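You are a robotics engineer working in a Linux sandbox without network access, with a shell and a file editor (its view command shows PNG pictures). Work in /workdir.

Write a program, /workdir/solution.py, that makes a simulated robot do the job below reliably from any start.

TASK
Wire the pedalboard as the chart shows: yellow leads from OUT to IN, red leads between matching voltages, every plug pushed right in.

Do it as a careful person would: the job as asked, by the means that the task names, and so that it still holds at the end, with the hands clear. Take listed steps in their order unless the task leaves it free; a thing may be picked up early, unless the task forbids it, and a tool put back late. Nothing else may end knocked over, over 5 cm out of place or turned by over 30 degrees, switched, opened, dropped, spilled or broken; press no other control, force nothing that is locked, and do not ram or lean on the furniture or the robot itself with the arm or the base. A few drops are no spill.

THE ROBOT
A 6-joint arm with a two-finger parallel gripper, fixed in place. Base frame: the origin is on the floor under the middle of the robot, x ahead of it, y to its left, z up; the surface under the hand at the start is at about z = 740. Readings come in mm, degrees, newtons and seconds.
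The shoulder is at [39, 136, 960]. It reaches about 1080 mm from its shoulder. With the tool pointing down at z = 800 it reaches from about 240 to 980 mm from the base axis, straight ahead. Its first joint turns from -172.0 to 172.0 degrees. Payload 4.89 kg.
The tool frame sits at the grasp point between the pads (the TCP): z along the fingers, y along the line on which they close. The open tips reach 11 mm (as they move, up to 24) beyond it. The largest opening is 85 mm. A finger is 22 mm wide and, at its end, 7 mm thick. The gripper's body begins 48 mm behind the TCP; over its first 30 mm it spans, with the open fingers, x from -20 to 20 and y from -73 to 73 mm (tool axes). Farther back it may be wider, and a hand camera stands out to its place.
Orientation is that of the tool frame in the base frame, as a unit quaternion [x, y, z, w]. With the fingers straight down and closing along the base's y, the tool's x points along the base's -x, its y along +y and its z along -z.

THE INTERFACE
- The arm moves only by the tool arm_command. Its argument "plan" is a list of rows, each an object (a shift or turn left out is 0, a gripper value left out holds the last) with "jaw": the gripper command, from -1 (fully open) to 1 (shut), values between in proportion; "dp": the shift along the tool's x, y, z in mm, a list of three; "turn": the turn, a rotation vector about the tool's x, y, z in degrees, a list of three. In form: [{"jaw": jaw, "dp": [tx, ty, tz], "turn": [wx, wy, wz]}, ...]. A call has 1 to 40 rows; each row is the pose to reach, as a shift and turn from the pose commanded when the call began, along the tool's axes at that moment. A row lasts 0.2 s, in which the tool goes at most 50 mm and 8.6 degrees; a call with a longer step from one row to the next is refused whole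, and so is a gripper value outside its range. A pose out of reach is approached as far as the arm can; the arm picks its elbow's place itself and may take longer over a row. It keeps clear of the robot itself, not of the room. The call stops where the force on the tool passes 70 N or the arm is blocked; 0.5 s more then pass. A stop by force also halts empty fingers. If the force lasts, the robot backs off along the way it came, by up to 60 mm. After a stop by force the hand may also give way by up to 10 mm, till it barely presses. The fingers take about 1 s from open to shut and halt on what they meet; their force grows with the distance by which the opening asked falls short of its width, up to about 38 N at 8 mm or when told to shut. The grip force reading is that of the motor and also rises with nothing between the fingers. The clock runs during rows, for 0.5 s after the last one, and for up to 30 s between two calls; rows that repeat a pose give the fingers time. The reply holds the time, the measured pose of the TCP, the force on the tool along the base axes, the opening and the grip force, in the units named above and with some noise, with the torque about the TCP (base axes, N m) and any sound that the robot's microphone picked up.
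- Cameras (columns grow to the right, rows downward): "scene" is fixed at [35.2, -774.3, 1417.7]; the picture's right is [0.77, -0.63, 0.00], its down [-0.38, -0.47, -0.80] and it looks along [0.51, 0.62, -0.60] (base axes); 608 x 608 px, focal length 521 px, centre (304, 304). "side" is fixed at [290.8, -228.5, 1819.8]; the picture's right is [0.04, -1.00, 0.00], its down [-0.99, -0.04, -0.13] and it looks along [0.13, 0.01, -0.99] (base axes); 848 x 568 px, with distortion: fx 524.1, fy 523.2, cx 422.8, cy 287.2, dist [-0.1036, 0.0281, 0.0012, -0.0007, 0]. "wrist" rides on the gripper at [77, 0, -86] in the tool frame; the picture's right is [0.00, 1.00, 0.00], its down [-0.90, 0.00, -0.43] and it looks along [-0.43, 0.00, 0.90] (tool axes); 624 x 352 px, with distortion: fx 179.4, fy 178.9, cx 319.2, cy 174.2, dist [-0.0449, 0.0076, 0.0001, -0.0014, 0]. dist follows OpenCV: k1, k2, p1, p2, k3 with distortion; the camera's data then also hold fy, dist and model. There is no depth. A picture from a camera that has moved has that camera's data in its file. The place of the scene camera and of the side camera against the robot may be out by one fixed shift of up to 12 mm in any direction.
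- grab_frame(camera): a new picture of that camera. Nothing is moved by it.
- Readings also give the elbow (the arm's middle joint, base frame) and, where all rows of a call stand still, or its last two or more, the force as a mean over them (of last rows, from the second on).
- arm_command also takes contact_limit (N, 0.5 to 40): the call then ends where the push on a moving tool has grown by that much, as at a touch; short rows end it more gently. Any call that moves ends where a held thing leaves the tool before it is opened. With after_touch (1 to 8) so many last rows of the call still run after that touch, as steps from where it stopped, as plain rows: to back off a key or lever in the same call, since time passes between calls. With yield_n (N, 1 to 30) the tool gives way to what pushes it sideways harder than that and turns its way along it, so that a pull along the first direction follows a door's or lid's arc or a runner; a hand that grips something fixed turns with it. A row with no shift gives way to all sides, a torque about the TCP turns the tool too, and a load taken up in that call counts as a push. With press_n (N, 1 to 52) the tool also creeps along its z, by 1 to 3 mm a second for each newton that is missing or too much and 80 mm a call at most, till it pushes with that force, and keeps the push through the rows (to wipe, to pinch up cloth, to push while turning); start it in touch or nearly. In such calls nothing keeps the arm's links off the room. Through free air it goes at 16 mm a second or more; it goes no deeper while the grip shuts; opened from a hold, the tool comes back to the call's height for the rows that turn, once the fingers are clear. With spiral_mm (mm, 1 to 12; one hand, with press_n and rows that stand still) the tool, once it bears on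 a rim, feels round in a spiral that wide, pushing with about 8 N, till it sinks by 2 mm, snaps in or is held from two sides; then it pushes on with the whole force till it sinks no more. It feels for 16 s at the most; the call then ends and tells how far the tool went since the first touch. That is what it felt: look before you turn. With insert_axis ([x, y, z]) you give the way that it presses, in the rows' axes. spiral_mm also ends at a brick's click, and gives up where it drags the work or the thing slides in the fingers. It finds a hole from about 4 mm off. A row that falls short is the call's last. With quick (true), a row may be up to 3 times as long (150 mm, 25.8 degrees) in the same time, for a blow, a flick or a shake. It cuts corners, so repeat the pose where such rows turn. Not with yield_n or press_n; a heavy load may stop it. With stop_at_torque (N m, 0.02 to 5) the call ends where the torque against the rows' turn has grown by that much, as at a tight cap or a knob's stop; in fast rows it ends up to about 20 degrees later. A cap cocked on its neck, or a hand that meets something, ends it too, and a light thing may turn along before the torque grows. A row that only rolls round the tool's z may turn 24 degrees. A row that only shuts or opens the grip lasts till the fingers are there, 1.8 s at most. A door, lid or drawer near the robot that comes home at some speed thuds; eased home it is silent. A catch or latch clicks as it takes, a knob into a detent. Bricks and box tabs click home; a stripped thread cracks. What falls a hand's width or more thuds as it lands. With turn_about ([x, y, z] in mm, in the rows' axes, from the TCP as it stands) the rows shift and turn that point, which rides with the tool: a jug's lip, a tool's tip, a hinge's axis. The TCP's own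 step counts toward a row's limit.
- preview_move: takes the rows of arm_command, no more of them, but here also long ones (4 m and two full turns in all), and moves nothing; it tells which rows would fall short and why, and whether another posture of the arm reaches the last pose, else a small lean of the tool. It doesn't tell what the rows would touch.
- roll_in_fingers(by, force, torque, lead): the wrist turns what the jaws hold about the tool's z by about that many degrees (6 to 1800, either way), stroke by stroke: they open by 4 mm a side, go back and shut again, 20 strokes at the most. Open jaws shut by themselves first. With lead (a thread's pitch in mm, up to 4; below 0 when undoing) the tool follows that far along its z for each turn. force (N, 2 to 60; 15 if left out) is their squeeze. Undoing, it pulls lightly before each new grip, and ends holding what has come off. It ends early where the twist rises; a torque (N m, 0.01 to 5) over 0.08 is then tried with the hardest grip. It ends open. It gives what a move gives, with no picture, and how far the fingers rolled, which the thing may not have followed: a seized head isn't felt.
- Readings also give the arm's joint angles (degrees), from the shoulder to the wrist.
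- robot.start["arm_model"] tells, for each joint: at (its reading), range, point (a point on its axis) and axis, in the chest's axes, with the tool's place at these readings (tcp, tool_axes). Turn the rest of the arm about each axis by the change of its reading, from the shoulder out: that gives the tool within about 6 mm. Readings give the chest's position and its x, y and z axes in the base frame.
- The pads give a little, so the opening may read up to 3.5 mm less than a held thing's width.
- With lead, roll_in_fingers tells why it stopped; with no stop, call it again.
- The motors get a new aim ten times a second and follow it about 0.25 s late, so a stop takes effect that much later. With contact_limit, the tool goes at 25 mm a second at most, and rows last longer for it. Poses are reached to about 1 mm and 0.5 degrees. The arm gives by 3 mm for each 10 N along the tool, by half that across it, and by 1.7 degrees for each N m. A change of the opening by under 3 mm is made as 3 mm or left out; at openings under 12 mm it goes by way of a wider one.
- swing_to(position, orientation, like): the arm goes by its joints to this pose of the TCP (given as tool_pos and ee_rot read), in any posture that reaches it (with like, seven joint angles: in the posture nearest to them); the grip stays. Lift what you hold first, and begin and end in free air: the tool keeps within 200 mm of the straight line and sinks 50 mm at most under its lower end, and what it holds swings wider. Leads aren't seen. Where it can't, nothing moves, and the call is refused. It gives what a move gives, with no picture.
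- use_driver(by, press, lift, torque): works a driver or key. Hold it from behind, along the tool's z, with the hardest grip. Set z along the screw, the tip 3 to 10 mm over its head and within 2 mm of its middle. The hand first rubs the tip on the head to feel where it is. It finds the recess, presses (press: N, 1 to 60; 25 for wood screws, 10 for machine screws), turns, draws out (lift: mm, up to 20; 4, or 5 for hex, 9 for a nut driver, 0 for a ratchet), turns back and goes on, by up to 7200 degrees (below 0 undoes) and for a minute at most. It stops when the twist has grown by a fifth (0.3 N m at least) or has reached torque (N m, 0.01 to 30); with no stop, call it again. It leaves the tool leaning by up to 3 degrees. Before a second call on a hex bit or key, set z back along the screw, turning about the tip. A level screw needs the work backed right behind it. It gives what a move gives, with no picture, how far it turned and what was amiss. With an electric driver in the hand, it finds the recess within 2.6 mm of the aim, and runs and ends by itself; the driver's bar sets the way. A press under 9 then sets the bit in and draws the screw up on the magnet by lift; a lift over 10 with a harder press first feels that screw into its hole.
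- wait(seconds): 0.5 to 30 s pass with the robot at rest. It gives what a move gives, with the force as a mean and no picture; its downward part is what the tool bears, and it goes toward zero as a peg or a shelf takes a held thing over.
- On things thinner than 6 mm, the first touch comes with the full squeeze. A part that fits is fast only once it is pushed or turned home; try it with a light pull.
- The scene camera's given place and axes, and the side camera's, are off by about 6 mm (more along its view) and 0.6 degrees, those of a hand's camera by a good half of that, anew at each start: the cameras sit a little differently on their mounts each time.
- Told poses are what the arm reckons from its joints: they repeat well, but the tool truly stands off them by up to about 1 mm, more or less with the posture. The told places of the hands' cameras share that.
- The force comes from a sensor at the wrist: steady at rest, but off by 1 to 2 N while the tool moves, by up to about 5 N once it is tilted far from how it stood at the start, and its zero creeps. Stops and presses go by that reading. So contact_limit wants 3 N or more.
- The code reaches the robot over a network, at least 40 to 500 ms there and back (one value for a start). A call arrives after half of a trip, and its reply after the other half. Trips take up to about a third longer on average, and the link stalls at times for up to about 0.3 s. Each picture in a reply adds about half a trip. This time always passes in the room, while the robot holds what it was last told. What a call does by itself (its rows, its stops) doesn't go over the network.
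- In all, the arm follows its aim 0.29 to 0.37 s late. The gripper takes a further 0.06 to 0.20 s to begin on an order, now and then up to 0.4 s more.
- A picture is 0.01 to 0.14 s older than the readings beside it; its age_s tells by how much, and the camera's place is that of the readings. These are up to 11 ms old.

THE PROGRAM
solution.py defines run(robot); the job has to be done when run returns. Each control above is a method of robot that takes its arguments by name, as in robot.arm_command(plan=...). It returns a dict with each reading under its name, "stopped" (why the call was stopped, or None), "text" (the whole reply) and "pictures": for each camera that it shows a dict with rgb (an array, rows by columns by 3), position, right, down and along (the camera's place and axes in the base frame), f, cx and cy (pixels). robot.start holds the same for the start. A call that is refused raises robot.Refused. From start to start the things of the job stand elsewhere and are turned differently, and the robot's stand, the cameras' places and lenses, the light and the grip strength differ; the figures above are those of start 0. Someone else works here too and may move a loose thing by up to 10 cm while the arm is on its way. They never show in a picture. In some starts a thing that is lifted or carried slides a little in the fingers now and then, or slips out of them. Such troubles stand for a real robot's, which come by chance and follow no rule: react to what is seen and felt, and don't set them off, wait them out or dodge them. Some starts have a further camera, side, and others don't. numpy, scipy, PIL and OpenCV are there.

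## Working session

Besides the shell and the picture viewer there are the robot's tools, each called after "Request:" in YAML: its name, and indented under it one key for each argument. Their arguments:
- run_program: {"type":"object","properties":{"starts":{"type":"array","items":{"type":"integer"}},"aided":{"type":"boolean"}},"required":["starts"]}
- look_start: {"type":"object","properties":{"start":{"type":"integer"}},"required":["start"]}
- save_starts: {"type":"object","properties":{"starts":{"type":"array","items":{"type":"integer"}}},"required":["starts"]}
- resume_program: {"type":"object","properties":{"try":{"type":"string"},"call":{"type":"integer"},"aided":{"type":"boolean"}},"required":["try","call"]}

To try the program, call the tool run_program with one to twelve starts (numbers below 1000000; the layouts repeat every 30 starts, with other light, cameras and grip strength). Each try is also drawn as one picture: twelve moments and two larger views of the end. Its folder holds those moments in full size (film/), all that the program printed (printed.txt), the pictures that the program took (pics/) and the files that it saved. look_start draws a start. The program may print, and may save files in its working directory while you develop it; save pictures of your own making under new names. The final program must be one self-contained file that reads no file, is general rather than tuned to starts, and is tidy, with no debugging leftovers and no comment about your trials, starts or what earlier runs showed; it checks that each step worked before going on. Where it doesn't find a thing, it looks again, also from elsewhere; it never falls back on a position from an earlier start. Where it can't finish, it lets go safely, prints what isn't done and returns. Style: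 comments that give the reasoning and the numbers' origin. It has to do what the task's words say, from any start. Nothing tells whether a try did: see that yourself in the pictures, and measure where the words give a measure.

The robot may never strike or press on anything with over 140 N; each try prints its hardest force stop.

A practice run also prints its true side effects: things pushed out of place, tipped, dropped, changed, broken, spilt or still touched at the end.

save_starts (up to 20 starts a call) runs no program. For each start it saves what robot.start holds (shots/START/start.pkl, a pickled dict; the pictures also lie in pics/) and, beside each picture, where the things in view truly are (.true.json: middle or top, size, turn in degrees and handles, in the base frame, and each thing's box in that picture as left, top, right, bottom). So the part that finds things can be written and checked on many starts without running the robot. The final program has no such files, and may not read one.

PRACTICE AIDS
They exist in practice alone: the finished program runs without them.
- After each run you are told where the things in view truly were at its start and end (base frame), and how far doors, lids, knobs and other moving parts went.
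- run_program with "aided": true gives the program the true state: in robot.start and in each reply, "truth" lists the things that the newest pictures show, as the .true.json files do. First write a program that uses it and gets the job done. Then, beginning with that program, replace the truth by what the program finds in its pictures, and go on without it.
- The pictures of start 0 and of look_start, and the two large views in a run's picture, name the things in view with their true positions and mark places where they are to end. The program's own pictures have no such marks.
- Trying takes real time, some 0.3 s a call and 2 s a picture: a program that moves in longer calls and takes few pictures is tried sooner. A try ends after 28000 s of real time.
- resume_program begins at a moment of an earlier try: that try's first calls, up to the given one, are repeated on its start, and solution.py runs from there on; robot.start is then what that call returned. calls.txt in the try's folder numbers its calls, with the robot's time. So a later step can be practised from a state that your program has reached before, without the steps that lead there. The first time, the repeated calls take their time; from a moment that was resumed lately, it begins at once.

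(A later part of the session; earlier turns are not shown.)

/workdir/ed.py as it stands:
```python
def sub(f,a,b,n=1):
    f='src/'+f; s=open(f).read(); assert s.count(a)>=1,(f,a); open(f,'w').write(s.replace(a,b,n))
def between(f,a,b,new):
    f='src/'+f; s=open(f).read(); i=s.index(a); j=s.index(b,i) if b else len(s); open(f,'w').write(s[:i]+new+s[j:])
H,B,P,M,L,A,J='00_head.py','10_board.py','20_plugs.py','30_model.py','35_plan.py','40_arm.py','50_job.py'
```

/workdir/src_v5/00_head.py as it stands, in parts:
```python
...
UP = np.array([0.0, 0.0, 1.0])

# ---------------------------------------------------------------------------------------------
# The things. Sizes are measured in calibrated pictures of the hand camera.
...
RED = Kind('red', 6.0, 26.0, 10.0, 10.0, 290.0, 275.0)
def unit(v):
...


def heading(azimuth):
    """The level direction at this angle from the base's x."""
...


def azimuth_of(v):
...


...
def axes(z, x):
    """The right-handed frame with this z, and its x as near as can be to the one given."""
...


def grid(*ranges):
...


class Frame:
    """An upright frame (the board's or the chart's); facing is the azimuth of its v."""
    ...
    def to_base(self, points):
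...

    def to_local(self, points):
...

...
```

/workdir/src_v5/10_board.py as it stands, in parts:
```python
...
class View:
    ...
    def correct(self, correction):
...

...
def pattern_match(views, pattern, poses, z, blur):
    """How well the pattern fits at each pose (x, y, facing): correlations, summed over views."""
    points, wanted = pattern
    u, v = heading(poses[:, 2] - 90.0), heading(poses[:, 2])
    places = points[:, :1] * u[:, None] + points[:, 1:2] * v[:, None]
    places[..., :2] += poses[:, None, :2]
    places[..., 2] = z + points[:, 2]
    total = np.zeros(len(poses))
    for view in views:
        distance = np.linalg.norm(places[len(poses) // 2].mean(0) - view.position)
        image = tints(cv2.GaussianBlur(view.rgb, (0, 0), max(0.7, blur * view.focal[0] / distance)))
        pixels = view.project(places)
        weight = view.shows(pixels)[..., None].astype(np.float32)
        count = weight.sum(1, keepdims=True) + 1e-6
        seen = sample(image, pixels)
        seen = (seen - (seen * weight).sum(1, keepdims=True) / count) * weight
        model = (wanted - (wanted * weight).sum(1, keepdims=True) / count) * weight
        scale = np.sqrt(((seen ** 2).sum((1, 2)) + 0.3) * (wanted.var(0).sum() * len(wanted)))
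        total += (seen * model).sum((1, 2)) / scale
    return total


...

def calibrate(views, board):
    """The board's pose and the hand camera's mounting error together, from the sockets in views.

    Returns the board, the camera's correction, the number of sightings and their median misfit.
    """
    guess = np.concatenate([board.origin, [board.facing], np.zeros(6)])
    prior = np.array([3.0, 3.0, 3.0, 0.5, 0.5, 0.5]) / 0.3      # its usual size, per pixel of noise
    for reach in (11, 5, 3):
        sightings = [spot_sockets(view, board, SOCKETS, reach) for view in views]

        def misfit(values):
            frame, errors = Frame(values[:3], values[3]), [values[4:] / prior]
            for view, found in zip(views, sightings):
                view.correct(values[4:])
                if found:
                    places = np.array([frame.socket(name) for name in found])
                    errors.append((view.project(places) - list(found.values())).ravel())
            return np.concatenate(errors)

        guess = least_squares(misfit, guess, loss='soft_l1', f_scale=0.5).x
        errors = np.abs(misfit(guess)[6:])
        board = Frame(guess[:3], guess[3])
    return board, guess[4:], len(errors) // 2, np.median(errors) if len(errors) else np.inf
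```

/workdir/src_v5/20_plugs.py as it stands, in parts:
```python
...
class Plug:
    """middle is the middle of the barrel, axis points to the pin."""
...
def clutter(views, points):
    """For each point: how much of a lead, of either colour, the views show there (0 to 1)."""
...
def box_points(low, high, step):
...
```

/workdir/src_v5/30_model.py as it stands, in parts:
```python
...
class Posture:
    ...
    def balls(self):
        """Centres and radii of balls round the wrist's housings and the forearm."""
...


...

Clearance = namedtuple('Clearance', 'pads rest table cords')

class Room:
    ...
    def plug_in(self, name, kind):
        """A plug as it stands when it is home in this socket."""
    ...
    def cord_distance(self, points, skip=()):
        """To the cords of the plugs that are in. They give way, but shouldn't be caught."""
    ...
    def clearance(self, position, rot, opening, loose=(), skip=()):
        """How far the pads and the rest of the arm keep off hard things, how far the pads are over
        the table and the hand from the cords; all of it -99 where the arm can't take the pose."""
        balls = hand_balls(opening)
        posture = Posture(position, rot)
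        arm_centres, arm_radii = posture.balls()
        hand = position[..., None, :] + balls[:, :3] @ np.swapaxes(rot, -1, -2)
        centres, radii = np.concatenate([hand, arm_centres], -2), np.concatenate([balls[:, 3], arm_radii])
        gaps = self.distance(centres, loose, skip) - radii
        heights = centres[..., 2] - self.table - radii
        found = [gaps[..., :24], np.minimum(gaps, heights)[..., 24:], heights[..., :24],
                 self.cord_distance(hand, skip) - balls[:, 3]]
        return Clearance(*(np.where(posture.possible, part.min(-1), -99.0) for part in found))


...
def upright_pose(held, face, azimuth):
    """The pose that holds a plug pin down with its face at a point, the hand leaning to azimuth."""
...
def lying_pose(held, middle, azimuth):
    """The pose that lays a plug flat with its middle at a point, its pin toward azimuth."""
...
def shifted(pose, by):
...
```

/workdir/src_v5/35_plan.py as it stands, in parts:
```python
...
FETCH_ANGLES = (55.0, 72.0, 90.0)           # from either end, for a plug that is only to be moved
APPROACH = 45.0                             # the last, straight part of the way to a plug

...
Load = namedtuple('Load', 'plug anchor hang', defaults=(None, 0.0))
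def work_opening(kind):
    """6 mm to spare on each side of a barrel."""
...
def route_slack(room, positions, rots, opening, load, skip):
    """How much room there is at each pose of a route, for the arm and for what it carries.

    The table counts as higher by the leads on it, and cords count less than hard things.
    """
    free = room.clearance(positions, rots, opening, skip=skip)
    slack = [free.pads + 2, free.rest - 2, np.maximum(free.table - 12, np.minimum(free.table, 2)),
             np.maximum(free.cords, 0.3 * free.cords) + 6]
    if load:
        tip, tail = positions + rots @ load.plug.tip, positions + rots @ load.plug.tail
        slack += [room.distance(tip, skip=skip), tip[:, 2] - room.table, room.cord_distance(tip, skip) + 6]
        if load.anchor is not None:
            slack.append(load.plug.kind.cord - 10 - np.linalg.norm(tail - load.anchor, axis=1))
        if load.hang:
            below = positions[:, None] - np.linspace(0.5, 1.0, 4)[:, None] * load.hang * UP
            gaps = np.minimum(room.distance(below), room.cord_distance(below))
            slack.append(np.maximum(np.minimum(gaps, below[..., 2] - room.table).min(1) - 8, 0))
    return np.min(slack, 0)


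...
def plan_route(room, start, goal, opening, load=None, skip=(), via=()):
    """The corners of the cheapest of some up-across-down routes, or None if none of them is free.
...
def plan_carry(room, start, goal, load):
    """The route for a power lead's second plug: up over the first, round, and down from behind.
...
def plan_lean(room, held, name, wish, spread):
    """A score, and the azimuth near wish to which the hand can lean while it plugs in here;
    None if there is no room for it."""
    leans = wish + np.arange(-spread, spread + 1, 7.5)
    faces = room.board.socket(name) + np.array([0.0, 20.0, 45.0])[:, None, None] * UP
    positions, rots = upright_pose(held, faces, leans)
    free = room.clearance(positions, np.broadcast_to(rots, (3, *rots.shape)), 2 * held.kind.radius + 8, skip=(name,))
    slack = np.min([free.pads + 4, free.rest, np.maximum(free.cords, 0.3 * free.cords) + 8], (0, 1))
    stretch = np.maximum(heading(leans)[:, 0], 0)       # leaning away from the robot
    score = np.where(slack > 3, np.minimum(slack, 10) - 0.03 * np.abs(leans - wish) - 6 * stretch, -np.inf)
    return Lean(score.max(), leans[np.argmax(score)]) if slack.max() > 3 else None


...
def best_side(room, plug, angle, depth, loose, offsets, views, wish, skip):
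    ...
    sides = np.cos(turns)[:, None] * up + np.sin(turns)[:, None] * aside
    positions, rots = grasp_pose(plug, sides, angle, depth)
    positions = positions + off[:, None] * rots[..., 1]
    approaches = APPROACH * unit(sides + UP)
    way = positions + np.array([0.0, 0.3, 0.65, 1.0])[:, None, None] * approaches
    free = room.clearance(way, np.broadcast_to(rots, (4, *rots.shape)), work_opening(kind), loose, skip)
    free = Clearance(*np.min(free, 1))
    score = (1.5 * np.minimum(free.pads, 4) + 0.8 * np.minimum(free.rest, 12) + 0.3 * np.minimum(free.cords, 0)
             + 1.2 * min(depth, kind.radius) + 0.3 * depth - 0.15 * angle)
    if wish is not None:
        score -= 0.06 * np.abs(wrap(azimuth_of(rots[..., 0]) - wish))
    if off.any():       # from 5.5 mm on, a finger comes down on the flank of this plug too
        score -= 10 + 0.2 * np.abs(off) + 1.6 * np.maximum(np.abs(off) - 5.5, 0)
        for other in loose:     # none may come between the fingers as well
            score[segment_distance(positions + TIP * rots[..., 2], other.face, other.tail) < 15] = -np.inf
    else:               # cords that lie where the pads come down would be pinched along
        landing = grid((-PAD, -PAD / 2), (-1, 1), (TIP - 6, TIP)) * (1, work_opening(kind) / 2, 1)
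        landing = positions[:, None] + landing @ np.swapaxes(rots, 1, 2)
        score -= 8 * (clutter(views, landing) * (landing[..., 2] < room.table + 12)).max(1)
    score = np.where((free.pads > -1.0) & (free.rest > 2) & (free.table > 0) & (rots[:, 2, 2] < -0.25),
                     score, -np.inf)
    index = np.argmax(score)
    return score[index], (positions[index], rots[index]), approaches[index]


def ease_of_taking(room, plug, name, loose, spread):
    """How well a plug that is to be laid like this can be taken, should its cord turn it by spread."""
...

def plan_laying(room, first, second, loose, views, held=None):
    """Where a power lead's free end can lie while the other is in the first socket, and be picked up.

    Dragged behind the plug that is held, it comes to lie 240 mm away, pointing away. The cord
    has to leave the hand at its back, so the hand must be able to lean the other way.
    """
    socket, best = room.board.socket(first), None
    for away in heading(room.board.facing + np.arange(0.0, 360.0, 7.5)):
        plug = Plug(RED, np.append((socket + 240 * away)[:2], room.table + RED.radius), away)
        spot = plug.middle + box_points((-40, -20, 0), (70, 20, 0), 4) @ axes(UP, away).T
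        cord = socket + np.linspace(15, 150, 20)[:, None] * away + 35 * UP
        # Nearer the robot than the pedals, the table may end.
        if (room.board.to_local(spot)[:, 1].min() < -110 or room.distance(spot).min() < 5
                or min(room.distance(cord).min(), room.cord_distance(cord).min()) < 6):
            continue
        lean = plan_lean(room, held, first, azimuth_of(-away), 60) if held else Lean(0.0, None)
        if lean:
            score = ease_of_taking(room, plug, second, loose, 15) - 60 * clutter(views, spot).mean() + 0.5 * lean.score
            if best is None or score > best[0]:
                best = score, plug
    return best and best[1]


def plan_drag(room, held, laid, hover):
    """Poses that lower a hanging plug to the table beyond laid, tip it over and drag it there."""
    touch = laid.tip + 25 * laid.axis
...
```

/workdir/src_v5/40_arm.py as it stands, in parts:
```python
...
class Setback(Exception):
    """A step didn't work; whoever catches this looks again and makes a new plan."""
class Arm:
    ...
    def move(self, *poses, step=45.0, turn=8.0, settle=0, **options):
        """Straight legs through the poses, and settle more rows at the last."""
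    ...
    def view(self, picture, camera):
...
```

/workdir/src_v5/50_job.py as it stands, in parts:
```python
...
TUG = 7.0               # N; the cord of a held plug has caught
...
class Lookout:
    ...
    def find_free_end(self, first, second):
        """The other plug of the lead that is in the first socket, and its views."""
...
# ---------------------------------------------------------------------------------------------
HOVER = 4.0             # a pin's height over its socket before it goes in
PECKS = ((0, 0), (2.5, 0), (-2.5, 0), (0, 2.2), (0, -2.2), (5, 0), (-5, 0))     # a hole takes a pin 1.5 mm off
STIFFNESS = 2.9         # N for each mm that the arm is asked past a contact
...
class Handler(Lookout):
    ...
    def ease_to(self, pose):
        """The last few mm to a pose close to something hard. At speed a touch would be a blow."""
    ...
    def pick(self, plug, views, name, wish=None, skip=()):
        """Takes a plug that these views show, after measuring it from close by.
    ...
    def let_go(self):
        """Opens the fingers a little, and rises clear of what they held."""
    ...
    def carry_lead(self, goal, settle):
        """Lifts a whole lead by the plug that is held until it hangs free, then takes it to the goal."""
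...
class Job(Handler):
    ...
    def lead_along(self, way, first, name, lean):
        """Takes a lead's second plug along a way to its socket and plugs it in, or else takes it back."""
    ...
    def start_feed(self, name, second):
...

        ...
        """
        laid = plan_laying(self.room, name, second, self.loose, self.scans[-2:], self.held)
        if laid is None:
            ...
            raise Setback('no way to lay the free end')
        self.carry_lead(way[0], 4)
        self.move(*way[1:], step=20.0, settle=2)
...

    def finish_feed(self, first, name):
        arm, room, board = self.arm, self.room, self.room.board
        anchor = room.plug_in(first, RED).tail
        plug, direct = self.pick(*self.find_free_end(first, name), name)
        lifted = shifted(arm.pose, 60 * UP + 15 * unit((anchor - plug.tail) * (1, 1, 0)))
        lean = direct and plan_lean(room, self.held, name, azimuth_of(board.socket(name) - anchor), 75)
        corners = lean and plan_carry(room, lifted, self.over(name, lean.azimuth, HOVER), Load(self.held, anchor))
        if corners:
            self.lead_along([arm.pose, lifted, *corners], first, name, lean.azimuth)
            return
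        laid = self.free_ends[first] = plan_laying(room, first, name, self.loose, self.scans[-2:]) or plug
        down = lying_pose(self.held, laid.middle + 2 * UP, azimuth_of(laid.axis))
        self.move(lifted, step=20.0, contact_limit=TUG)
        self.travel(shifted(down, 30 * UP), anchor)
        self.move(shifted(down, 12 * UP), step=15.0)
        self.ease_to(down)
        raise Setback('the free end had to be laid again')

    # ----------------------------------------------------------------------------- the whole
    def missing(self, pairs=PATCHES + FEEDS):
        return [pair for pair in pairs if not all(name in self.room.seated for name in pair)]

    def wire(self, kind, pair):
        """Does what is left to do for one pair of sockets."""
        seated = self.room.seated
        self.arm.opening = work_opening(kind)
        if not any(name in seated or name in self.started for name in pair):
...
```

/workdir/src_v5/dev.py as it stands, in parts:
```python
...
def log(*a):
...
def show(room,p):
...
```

```bash
cd /workdir
cat > e4.py <<'EOF'
from ed import *
# ---- calibration from several guesses
sub(B,'''def calibrate(views, board):
    """The board's pose and the hand camera's mounting error together, from the sockets in views.

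    Returns the board, the camera's correction, the number of sightings and their median misfit.
    """
''','''Calibration = namedtuple('Calibration', 'board correction sightings misfit')


def calibrate(views, rough):
    """The board's pose and the hand camera's mounting error together, from the sockets in views.

    A fit reaches 11 mm, and from afar the board may seem twice that off, so nine are begun.
    """
    fits = [fit_sockets(views, Frame(rough.origin + shift, rough.facing))
            for shift in grid((0, -14, 14), (0, -14, 14), (0,))]
    return max(fits, key=lambda fit: fit.sightings - 20 * fit.misfit)


def fit_sockets(views, board):
''')
sub(B,'''    for reach in (11, 5, 3):
''','''    for view in views:
        view.correct(guess[4:])
    for reach in (11, 5, 3):
''')
sub(B,"return board, guess[4:], len(errors) // 2, np.median(errors) if len(errors) else np.inf",
      "return Calibration(board, guess[4:], len(errors) // 2, np.median(errors) if len(errors) else np.inf)")

# ---- the wrist and the forearm keep off the cords
sub(M,"'pads rest table cords'","'pads rest table cords wrist'")
sub(M,'''        """How far the pads and the rest of the arm keep off hard things, how far the pads are over
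        the table and the hand from the cords; all of it -99 where the arm can't take the pose."""''',
'''        """How far the pads and the rest of the arm keep off hard things, how far the pads are over
        the table, and the hand and the wrist from the cords; all -99 where the arm can't take the pose.

        The balls round the wrist's housings reach 15 mm lower than these do.
        """''')
sub(M,"self.cord_distance(hand, skip) - balls[:, 3]]","self.cord_distance(hand, skip) - balls[:, 3], self.cord_distance(arm_centres) - arm_radii + 15]")
sub(L,"             np.maximum(free.cords, 0.3 * free.cords) + 6]","             np.maximum(free.cords, 0.3 * free.cords) + 6, free.wrist + 6]")
sub(L,"np.maximum(free.cords, 0.3 * free.cords) + 8], (0, 1))","np.maximum(free.cords, 0.3 * free.cords) + 8, free.wrist + 3], (0, 1))")
sub(L,"             + 1.2 * min(depth, kind.radius)","             + 0.2 * np.minimum(free.wrist - 15, 0) + 1.2 * min(depth, kind.radius)")
sub(L,'''    score = np.where((free.pads > -1.0) & (free.rest > 2) & (free.table > 0) & (rots[:, 2, 2] < -0.25),
                     score, -np.inf)
''','''    fits = (free.pads > -1.0) & (free.rest > 2) & (free.table > 0) & (free.wrist > 0) & (rots[:, 2, 2] < -0.25)
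    score = np.where(fits, score, -np.inf)
''')

between(L,'def plan_laying(','def plan_drag(','''def laying_places(room, first, second, loose, views, ways):
    """Where a power lead's free end can lie while the other is in the first socket, each with a
    score for how well it can be taken to the second; the best first.

    ways are the ones to try: the bearing and the distance from the socket, and the plug's turn off that bearing.
    """
    socket, places = room.board.socket(first), []
    for bearing, distance, turn in ways:
        away = heading(bearing)
        plug = Plug(RED, np.append((socket + distance * away)[:2], room.table + RED.radius), heading(bearing + turn))
        spot = plug.middle + box_points((-40, -20, 0), (70, 20, 0), 4) @ axes(UP, plug.axis).T
        cord = socket + np.linspace(15, 150, 20)[:, None] * away + 35 * UP
        # Nearer the robot than the pedals, the table may end.
        if (room.board.to_local(spot)[:, 1].min() > -110 and room.distance(spot).min() > 5
                and min(room.distance(cord, skip=(first,)).min(), room.cord_distance(cord, (first,)).min()) > 6):
            places.append((ease_of_taking(room, plug, second, loose, 12) - 60 * clutter(views, spot).mean()
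                           - 0.05 * abs(turn), plug))
    return sorted(places, key=lambda place: -place[0])


def plan_laying(room, first, second, loose, views, held):
    """For a power lead on its way to the first socket: how its free end will lie, the hand's
    lean at the socket, and the way there; None if there is none.

    Dragged behind the plug that is held, the free end comes to lie 240 mm away, pointing away.
    The cord has to leave the hand at its back, so the hand must be able to lean the other way.
    """
    plans, ways = [], grid(np.arange(0.0, 360.0, 7.5), (240.0,), (0.0,))
    for score, laid in laying_places(room, first, second, loose, views, ways):
        lean = plan_lean(room, held, first, azimuth_of(-laid.axis), 60)
        over = room.board.socket(first) + (RED.pin + HOVER) * UP
        way = lean and plan_drag(room, held, laid, upright_pose(held, over, lean.azimuth))
        if way:
            plans.append((score + 0.5 * lean.score, laid, lean.azimuth, way))
    return max(plans, key=lambda plan: plan[0])[1:] if plans else None


def plan_turning(room, first, second, loose, views, held, start):
    """For a free end that is held the wrong way: the poses that lay it down again nearby, turned
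    so that it can be taken the right way; None if there are none."""
    anchor = room.plug_in(first, RED).tail
    bearing = azimuth_of(start[0] - anchor)
    for spread in (np.arange(-20.0, 21.0, 10.0), np.arange(-180.0, 180.0, 15.0)):
        ways = grid(bearing + spread, (225.0,), (-60.0, -45.0, -30.0, 0.0, 30.0, 45.0, 60.0))
        for score, laid in laying_places(room, first, second, loose, views, ways)[:12]:
            down = lying_pose(held, laid.middle + 1.5 * UP, azimuth_of(laid.axis))
            free = room.clearance(*down, work_opening(RED), loose)
            if score > -5 and min(free.pads, free.rest, free.wrist) > 2:
                corners = plan_route(room, start, shifted(down, 25 * UP), 12.0, Load(held, anchor), (first,))
                if corners:
                    return [*corners, shifted(down, 10 * UP), down]
    return None


''')
sub(J,"HOVER = 4.0             # a pin's height over its socket before it goes in\n","")
sub(L,"APPROACH = 45.0 ","HOVER = 4.0                                 # a pin's height over its socket before it goes in\nAPPROACH = 45.0 ")
between(J,"        laid = plan_laying(self.room, name, second","        self.carry_lead(way[0], 4)",'''        plan = plan_laying(self.room, name, second, self.loose, self.scans[-2:], self.held)
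        if plan is None:
            raise Setback('no room to lay a free end')
        laid, lean, way = plan
        log('LAY', show(self.room, laid))  # DEV
''')
between(J,"    def finish_feed(","    # ------------",'''    def finish_feed(self, first, name):
        """Plugs in the free end. If it can't be taken the right way as it lies, it is turned first."""
        arm, room, board = self.arm, self.room, self.room.board
        anchor = room.plug_in(first, RED).tail
        for _ in range(3):
            plug, direct = self.pick(*self.find_free_end(first, name), name)
            lifted = shifted(arm.pose, 60 * UP + 15 * unit((anchor - plug.tail) * (1, 1, 0)))
            lean = direct and plan_lean(room, self.held, name, azimuth_of(board.socket(name) - anchor), 75)
            corners = lean and plan_carry(room, lifted, self.over(name, lean.azimuth, HOVER), Load(self.held, anchor))
            if corners:
                self.lead_along([arm.pose, lifted, *corners], first, name, lean.azimuth)
                return
            lifted = shifted(arm.pose, max(30.0, board.origin[2] + 40 - plug.middle[2]) * UP
                             if plug.middle[2] > room.table + 20 else 30 * UP)
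            way = plan_turning(room, first, name, self.loose, self.scans[-2:], self.held, lifted)
            if way is None:
                break
            for pose in [lifted, *way[:-1]]:
                self.move(pose, step=20.0, contact_limit=TUG)
            self.ease_to(way[-1])
            self.free_ends[first] = self.held.to_base(arm.measured)
            log('TURNED', show(room, self.free_ends[first]))  # DEV
            self.let_go()
        raise Setback('the free end cannot be taken the right way round')

''')
sub(J,'''            lifted = shifted(arm.pose, max(30.0, board.origin[2] + 40 - plug.middle[2]) * UP
                             if plug.middle[2] > room.table + 20 else 30 * UP)
''','''            lifted = shifted(arm.pose, 30 * UP)
''')
EOF
python3 e4.py && cat t8.py | head -50
```

```text
# offline: fetch + carry feasibility
exec(open('dl.py').read())
import time
B=pickle.load(open('boards.pkl','rb')); L=pickle.load(open('leads.pkl','rb'))
class A: pass
def nominal(kind,angle):
    p=Plug(kind,np.array([600.,0,750]),np.array([1.,0,0])); return p.to_tool(grasp_pose(p,UP,angle,kind.radius-.7))
for s in range(int(sys.argv[1]),30,2):
    o,f,co,cf=B[s]; o=o.copy(); o[2]=805.5; room=Room(Frame(o,f),Frame(co,cf)); b=room.board; out=[]
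    j=Job.__new__(Job); j.room=room; j.arm=A(); j.arm.opening=0; j.arm.resync=lambda:None; j.move=lambda *a,**k:None
    for pair in (L[s] if len(sys.argv)>2 else []):
        P=[Plug(YELLOW if c=='yellow' else RED,m,a) for c,m,a in pair]
        G=[(plan_grasp(room,p,"18V" if p.kind is RED else "ECHO IN",[q for q in P if q is not p],[]),p) for p in P]; G=[g for g in G if g[0]]
        if not G: out.append('NOGRASP'); continue
        g,p=max(G,key=lambda g:g[0].score+50*g[0].direct); j.held=p.to_tool(g.pose); j.arm.pose=g.pose
        try:
            if not g.direct:
                t=time.time(); way=plan_put_down(room,j.held,"18V" if p.kind is RED else "ECHO IN",g.pose[0],[],[]); j.carry_lead(way[0],1)
                out.append('F%s%s %.0fs'%(hand_angles(*g.pose)[:2].round(),show(room,j.held.to_base(way[-1])),time.time()-t))
            elif p.kind is YELLOW:
                for pr in PATCHES[::2]: j.carry_lead(upright_pose(j.held,(b.socket(pr[0])+b.socket(pr[1]))/2+115*UP,plan_lean(room,j.held,pr[0],f+180,75)[1]),1)
        except Setback as e: out.append(str(e))
    for p in PATCHES:
        for n in p: room.seated[n]=YELLOW
    for first,second in FEEDS:
        laid=plan_laying(room,first,second,[],[],nominal(RED,36)); g=plan_grasp(room,laid,second,[],[]); room.seated[first]=RED
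        held=laid.to_tool(g.pose); anchor=room.plug_in(first,RED).tail
        lean=plan_lean(room,held,second,azimuth_of(b.socket(second)-anchor),75)[1]
        r=plan_carry(room,shifted(g.pose,60*UP-15*laid.axis),upright_pose(held,b.socket(second)+14*UP,lean),Load(held,anchor))
        out.append('L%d a%d %d/%d/%d |'%((azimuth_of(laid.axis)-f)%360,90-hand_angles(*g.pose)[1]+.5,b.to_local(r[0][0])[2],hand_angles(*r[0])[1].round(),wrap(lean-azimuth_of(b.socket(second)-anchor))) if r else 'X'); room.seated[second]=RED
    print(s,' '.join(out),flush=True)
```

```bash
cd /workdir && ls && wc -l src/* && cat src/00_head.py
```

```text
__pycache__
boards.pkl
build.sh
cam.py
d_force.py
d_none.py
d_res.py
d_seat.py
d_survey.py
dl.py
drops.pkl
e1.py
e2.py
e3.py
e4.py
ed.py
holds.pkl
ks.py
leads.pkl
lg.py
lib0.py
m.py
m2.py
m3.py
m4.py
mkres.py
mont.py
o0.txt
o1.txt
pics
pre2.py
pre25.py
runs
shots
solution.py
src
src_v1
src_v2
src_v3
src_v4
src_v5
start0
t1.py
t10.py
t11.py
t12.py
t13.py
t14.py
t15.py
t16.py
t17.py
t18.py
t19.py
t2.py
t20.py
t21.py
t22.py
t23.py
t24.py
t25.py
t26.py
t27.py
t3.py
t4.py
t5.py
t6.py
t7.py
t8.py
t9.py
v
   108 src/00_head.py
   212 src/10_board.py
   308 src/20_plugs.py
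   243 src/30_model.py
   299 src/35_plan.py
   104 src/40_arm.py
   748 src/50_job.py
    35 src/dev.py
  2057 total
"""Wire the pedalboard: three yellow patch leads and four red power leads.

Lengths are in mm and angles in degrees. Board coordinates have their origin in the middle of the
pedals' row of sockets, u to the right along that row, v to the back and the third axis up.
"""
import itertools
from collections import namedtuple
from contextlib import suppress
from dataclasses import dataclass, replace

import cv2
import numpy as np
from scipy.optimize import least_squares
from scipy.spatial.transform import Rotation

UP = np.array([0.0, 0.0, 1.0])

# ---------------------------------------------------------------------------------------------
# The things. Sizes are measured in calibrated pictures of the hand camera.
# ---------------------------------------------------------------------------------------------
TABLE_Z = 740.0
BOARD_HEIGHT = 65.5             # table to the tops of the pedals and of the battery pack
PLATE_HEIGHT = 14.0             # the black plate under them
PEDALS = {'ECHO': -158.4, 'TREMOLO': -52.8, 'DRIVE': 52.8, 'FUZZ': 158.4}     # u of each middle
OUTLETS = {'18V': -90.0, '15V': -30.0, '12V': 30.0, '9V': 90.0}
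OUTLET_V = 77.0
SOCKETS = {f'{pedal} {name}': (u + du, 0.0) for pedal, u in PEDALS.items()
           for name, du in (('OUT', -30.0), ('DC', 0.0), ('IN', 30.0))}
SOCKETS.update({name: (u, OUTLET_V) for name, u in OUTLETS.items()})

# What the chart shows, in the order of work. The patch leads come first, as the limp power leads
# could cover their jacks. The outlets are filled from the left, as the hand leans over those to
# the right. Of each power lead, the socket from which its free end lies handiest comes first.
PATCHES = [('ECHO IN', 'TREMOLO OUT'), ('TREMOLO IN', 'DRIVE OUT'), ('DRIVE IN', 'FUZZ OUT')]
FEEDS = [('18V', 'DRIVE DC'), ('15V', 'TREMOLO DC'), ('ECHO DC', '12V'), ('9V', 'FUZZ DC')]

CHART_HALF_WIDTH, CHART_LENGTH, CHART_LEAN = 210.0, 297.0, 30.0      # an A3 card, leaning back

RGB = {'blue': (40, 85, 180), 'orange': (225, 120, 35), 'green': (60, 145, 55),
       'red': (190, 35, 35), 'grey': (175, 178, 182), 'black': (45, 45, 48),
       'wood': (190, 165, 120), 'white': (200, 198, 192)}
PEDAL_COLOURS = ('blue', 'orange', 'green', 'red')


@dataclass(frozen=True)
class Kind:
    """A kind of lead. Each plug is a metal pin, a coloured barrel and a black boot, in a line."""
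    colour: str
    radius: float
    barrel: float
    pin: float
    boot: float
    cord: float
    hang: float     # how far below the TCP the other plug ends when one is held up


YELLOW = Kind('yellow', 7.0, 30.0, 30.0, 10.0, 185.0, 125.0)
RED = Kind('red', 6.0, 26.0, 10.0, 10.0, 290.0, 275.0)


def unit(v):
    v = np.asarray(v, float)
    return v / np.maximum(np.linalg.norm(v, axis=-1, keepdims=True), 1e-9)


def heading(azimuth):
    """The level direction at this angle from the base's x."""
    a = np.radians(azimuth)
    return np.stack([np.cos(a), np.sin(a), np.zeros_like(a)], -1)


def azimuth_of(v):
    return np.degrees(np.arctan2(v[..., 1], v[..., 0]))


def wrap(angle):
    return (angle + 180.0) % 360.0 - 180.0


def axes(z, x):
    """The right-handed frame with this z, and its x as near as can be to the one given."""
    z = unit(z)
    x = unit(x - np.sum(x * z, -1, keepdims=True) * z)
    return np.stack([x, np.cross(z, x), z], -1)


def grid(*ranges):
    return np.array(list(itertools.product(*ranges)), float)


class Frame:
    """An upright frame (the board's or the chart's); facing is the azimuth of its v."""

    def __init__(self, origin, facing):
        self.origin, self.facing = np.array(origin, float), float(facing)
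        self.u, self.v = heading(facing - 90.0), heading(facing)
        self.rot = np.stack([self.u, self.v, UP], 1)

    def to_base(self, points):
        return np.asarray(points, float) @ self.rot.T + self.origin

    def to_local(self, points):
        return (np.asarray(points, float) - self.origin) @ self.rot

    def socket(self, name):
        return self.to_base([*SOCKETS[name], 0.0])
```

```bash
cd /workdir && cat src/10_board.py
```

```text
# ---------------------------------------------------------------------------------------------
# Pictures, and finding the board and the chart in them.
# ---------------------------------------------------------------------------------------------
class View:
    """A picture with its camera. correction: a shift and a turn of the camera in its own axes.

    hand is the tool's pose and the fingers' opening, if the camera rides on it.
    """

    def __init__(self, picture, hand=None, correction=np.zeros(6), gains=1.0):
        self.rgb = np.asarray(picture['rgb'], np.float32)
        self.hand, self.gains = hand, gains
        self.focal = np.array([picture['f'], picture.get('fy', picture['f'])])
        self.centre = np.array([picture['cx'], picture['cy']])
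        self.dist = picture.get('dist', np.zeros(5))
        self.told_position = np.array(picture['position'], float)
        told = np.stack([picture['right'], picture['down'], picture['along']], 1)
        self.told_rot = Rotation.from_matrix(told).as_matrix()
        self.cache = {}
        self.correct(correction)

    def correct(self, correction):
        self.position = self.told_position + self.told_rot @ correction[:3]
        self.rot = self.told_rot @ Rotation.from_rotvec(correction[3:], degrees=True).as_matrix()

    def project(self, points):
        """Pixels of points in the base frame; far outside the picture if they are behind it."""
        local = (np.asarray(points) - self.position) @ self.rot
        depth = np.maximum(local[..., 2], 1.0)
        x, y = local[..., 0] / depth, local[..., 1] / depth
        k1, k2, p1, p2, k3 = self.dist
        r2 = np.minimum(x * x + y * y, 6.0)
        gain = 1 + r2 * (k1 + r2 * (k2 + r2 * k3))
        xd = x * gain + 2 * p1 * x * y + p2 * (r2 + 2 * x * x)
        yd = y * gain + p1 * (r2 + 2 * y * y) + 2 * p2 * x * y
        return np.stack([xd, yd], -1) * self.focal + self.centre

    def shows(self, pixels):
        """Which pixels are in the picture, and not behind the fingers or the palm."""
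        col, row = pixels[..., 0], pixels[..., 1]
        height, width = self.rgb.shape[:2]
        inside = (col > 1) & (col < width - 2) & (row > 1) & (row < height - 2)
        if self.hand is not None:
            (position, rot), opening = self.hand
            corners = [(PAD, side * opening / 2, tip_reach(opening)) for side in (-1, 1)]
            left, right = self.project(position + corners @ rot.T)
            down = row - min(left[1], right[1]) + 4
            aside = np.abs(col - (left[0] + right[0]) / 2) - (right[0] - left[0]) / 2
            # Each finger widens from its tip, faster from its knuckle on; then comes the palm.
            finger = 14 + (0.3 + opening / 400) * down + 2.2 * np.maximum(down - 40 + opening / 12, 0)
            inside &= (down < 0) | (aside > finger) | (aside < 0) & (down < 85)
        return inside


def sample(image, pixels):
    """Bilinear values of an image at pixels given in an array of any shape."""
    flat = np.clip(pixels.reshape(-1, 2), -9, 9999).astype(np.float32)
    count, width = len(flat), min(max(len(flat), 1), 4096)      # remap wants sides under 32767
    flat = np.pad(flat, ((0, -count % width), (0, 0))).reshape(-1, width, 2)
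    values = cv2.remap(image, flat, None, cv2.INTER_LINEAR, borderMode=cv2.BORDER_REPLICATE)
    return values.reshape((-1,) + image.shape[2:])[:count].reshape(pixels.shape[:-1] + image.shape[2:])


def tints(rgb):
    """Two opponent colours and a little of the brightness: hardly changed by light or glare."""
    r, g, b = np.moveaxis(np.asarray(rgb, np.float32), -1, 0)
    total = r + g + b + 60
    return np.stack([(r - g) / total, (g - b) / total, 0.15 * np.log(total)], -1)


def board_pattern():
    """Points on and round the board, and their colours."""
    spots = []
    for u, colour in zip(PEDALS.values(), PEDAL_COLOURS):
        spots += [((u + du, v, 0), colour) for du in (-34, 0, 34) for v in (-92, -60, -32, 8)]
    spots += [((u, v, 0), 'grey') for u in (-120, -60, 0, 60, 120) for v in (52, 85)]
    plate = PLATE_HEIGHT - BOARD_HEIGHT
    spots += [((u, v, plate), 'black') for u in (-200, -170, 170, 200) for v in (65, 90)]
    spots += [((u, v, -BOARD_HEIGHT), 'wood') for u, v in
              [(-260, 80), (260, 80), (-190, 125), (-190, -135), (0, -135), (190, -135)]]
    return np.array([p for p, _ in spots], float), tints([RGB[c] for _, c in spots])


def chart_pattern():
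    """Points on the chart, given across it and up its slope, and their colours."""
    spots = []
    for u, colour in zip((-141, -47, 47, 141), PEDAL_COLOURS):
        spots += [((u + du, s), colour) for du in (-30, 0, 30) for s in (68, 100, 136)]
    spots += [((u, s), 'white') for u in (-198, 198) for s in (20, 100, 180, 240)]
    spots += [((u, s), 'white') for u in (-140, -47, 47, 140) for s in (35, 185)]
    lean = np.radians(CHART_LEAN)
    points = [(u, s * np.sin(lean), s * np.cos(lean)) for (u, s), _ in spots]
    return np.array(points), tints([RGB[c] for _, c in spots])


def pattern_match(views, pattern, poses, z, blur):
    """How well the pattern fits at each pose (x, y, facing): correlations, summed over views."""
    points, wanted = pattern
    u, v = heading(poses[:, 2] - 90.0), heading(poses[:, 2])
    places = points[:, :1] * u[:, None] + points[:, 1:2] * v[:, None]
    places[..., :2] += poses[:, None, :2]
    places[..., 2] = z + points[:, 2]
    total = np.zeros(len(poses))
    for view in views:
        distance = np.linalg.norm(places[len(poses) // 2].mean(0) - view.position)
        image = tints(cv2.GaussianBlur(view.rgb, (0, 0), max(0.7, blur * view.focal[0] / distance)))
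        pixels = view.project(places)
        weight = view.shows(pixels)[..., None].astype(np.float32)
        count = weight.sum(1, keepdims=True) + 1e-6
        seen = sample(image, pixels)
        seen = (seen - (seen * weight).sum(1, keepdims=True) / count) * weight
        model = (wanted - (wanted * weight).sum(1, keepdims=True) / count) * weight
        scale = np.sqrt(((seen ** 2).sum((1, 2)) + 0.3) * (wanted.var(0).sum() * len(wanted)))
        total += (seen * model).sum((1, 2)) / scale
    return total


def find_pattern(views, pattern, z, xs, ys, facings):
    """The best pose of a pattern in a coarse grid of poses, refined twice; and how well it fits."""
    poses = grid(xs, ys, facings)
    step = np.array([xs[1] - xs[0], ys[1] - ys[0], facings[1] - facings[0]], float)
    for _ in range(3):
        parts = np.array_split(poses, 1 + len(poses) // 4000)
        scores = np.concatenate([pattern_match(views, pattern, part, z, max(step[0] / 4, 2.0))
                                 for part in parts])
        best = poses[np.argmax(scores)]
        step = step / 3
        poses = best + grid(*[range(-3, 4)] * 3) * step
    quality = max(pattern_match([view], pattern, best[None], z, 2.0)[0] for view in views)
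    return Frame([best[0], best[1], z], best[2]), quality


def find_board(views):
    """Searches all of the table that the arm can work on."""
    return find_pattern(views, board_pattern(), TABLE_Z + BOARD_HEIGHT, np.arange(380, 921, 24),
                        np.arange(-560, 441, 24), np.arange(-40, 41, 10))


def find_chart(views, board):
    """The chart stands somewhere behind the board."""
    x, y = board.origin[:2]
    return find_pattern(views, chart_pattern(), TABLE_Z, np.arange(x + 70, x + 480, 24),
                        np.arange(y - 500, y + 400, 24), np.arange(-40, 41, 10))


def spot_sockets(view, board, names, reach):
    """Pixels of the open sockets within reach (mm) of their expected places: {name: pixel}.

    The surroundings of each socket are redrawn as if seen from above, where it is a dark disc
    (in a bright ring, if it is a jack) that a template finds to a fraction of a pixel.
    """
    cell, half = 0.5, 14
    span = half + int(reach / cell)
    steps = np.arange(-span, span + 1) * cell
    across, along = np.meshgrid(steps, steps)
    radius = np.hypot(across, along)[span - half:span + half + 1, span - half:span + half + 1]
    template = np.clip((radius - 3.3) / 2 + 0.5, 0, 1).astype(np.float32)
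    grey = view.rgb.max(-1)
    found = {}
    for name in names:
        middle = board.socket(name)
        sight = unit(view.position - middle)
        pixels = view.project(middle + across[..., None] * board.u + along[..., None] * board.v)
        if sight[2] < 0.55 or not view.shows(pixels).all():      # too slanted, or hidden
            continue
        match = cv2.matchTemplate(sample(grey, pixels), template, cv2.TM_CCOEFF_NORMED)
        row, col = np.unravel_index(np.argmax(match), match.shape)
        if match[row, col] < 0.6 or min(row, col) < 1 or max(row, col) > len(match) - 2:
            continue
        offset = []
        for index, (a, b, c) in ((col, match[row, col - 1:col + 2]), (row, match[row - 1:row + 2, col])):
            offset.append((index + 0.5 * (a - c) / min(a - 2 * b + c, -1e-6) + half - span) * cell)
        found[name] = view.project(middle + offset[0] * board.u + offset[1] * board.v)
    return found


Calibration = namedtuple('Calibration', 'board correction sightings misfit')


def calibrate(views, rough):
    """The board's pose and the hand camera's mounting error together, from the sockets in views.

    A fit reaches 11 mm, and from afar the board may seem twice that off, so nine are begun.
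    """
    fits = [fit_sockets(views, Frame(rough.origin + shift, rough.facing))
            for shift in grid((0, -14, 14), (0, -14, 14), (0,))]
    return max(fits, key=lambda fit: fit.sightings - 20 * fit.misfit)


def fit_sockets(views, board):
    guess = np.concatenate([board.origin, [board.facing], np.zeros(6)])
    prior = np.array([3.0, 3.0, 3.0, 0.5, 0.5, 0.5]) / 0.3      # its usual size, per pixel of noise
    for view in views:
        view.correct(guess[4:])
    for reach in (11, 5, 3):
        sightings = [spot_sockets(view, board, SOCKETS, reach) for view in views]

        def misfit(values):
            frame, errors = Frame(values[:3], values[3]), [values[4:] / prior]
            for view, found in zip(views, sightings):
                view.correct(values[4:])
                if found:
                    places = np.array([frame.socket(name) for name in found])
                    errors.append((view.project(places) - list(found.values())).ravel())
            return np.concatenate(errors)

        guess = least_squares(misfit, guess, loss='soft_l1', f_scale=0.5).x
        errors = np.abs(misfit(guess)[6:])
        board = Frame(guess[:3], guess[3])
    return Calibration(board, guess[4:], len(errors) // 2, np.median(errors) if len(errors) else np.inf)
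```

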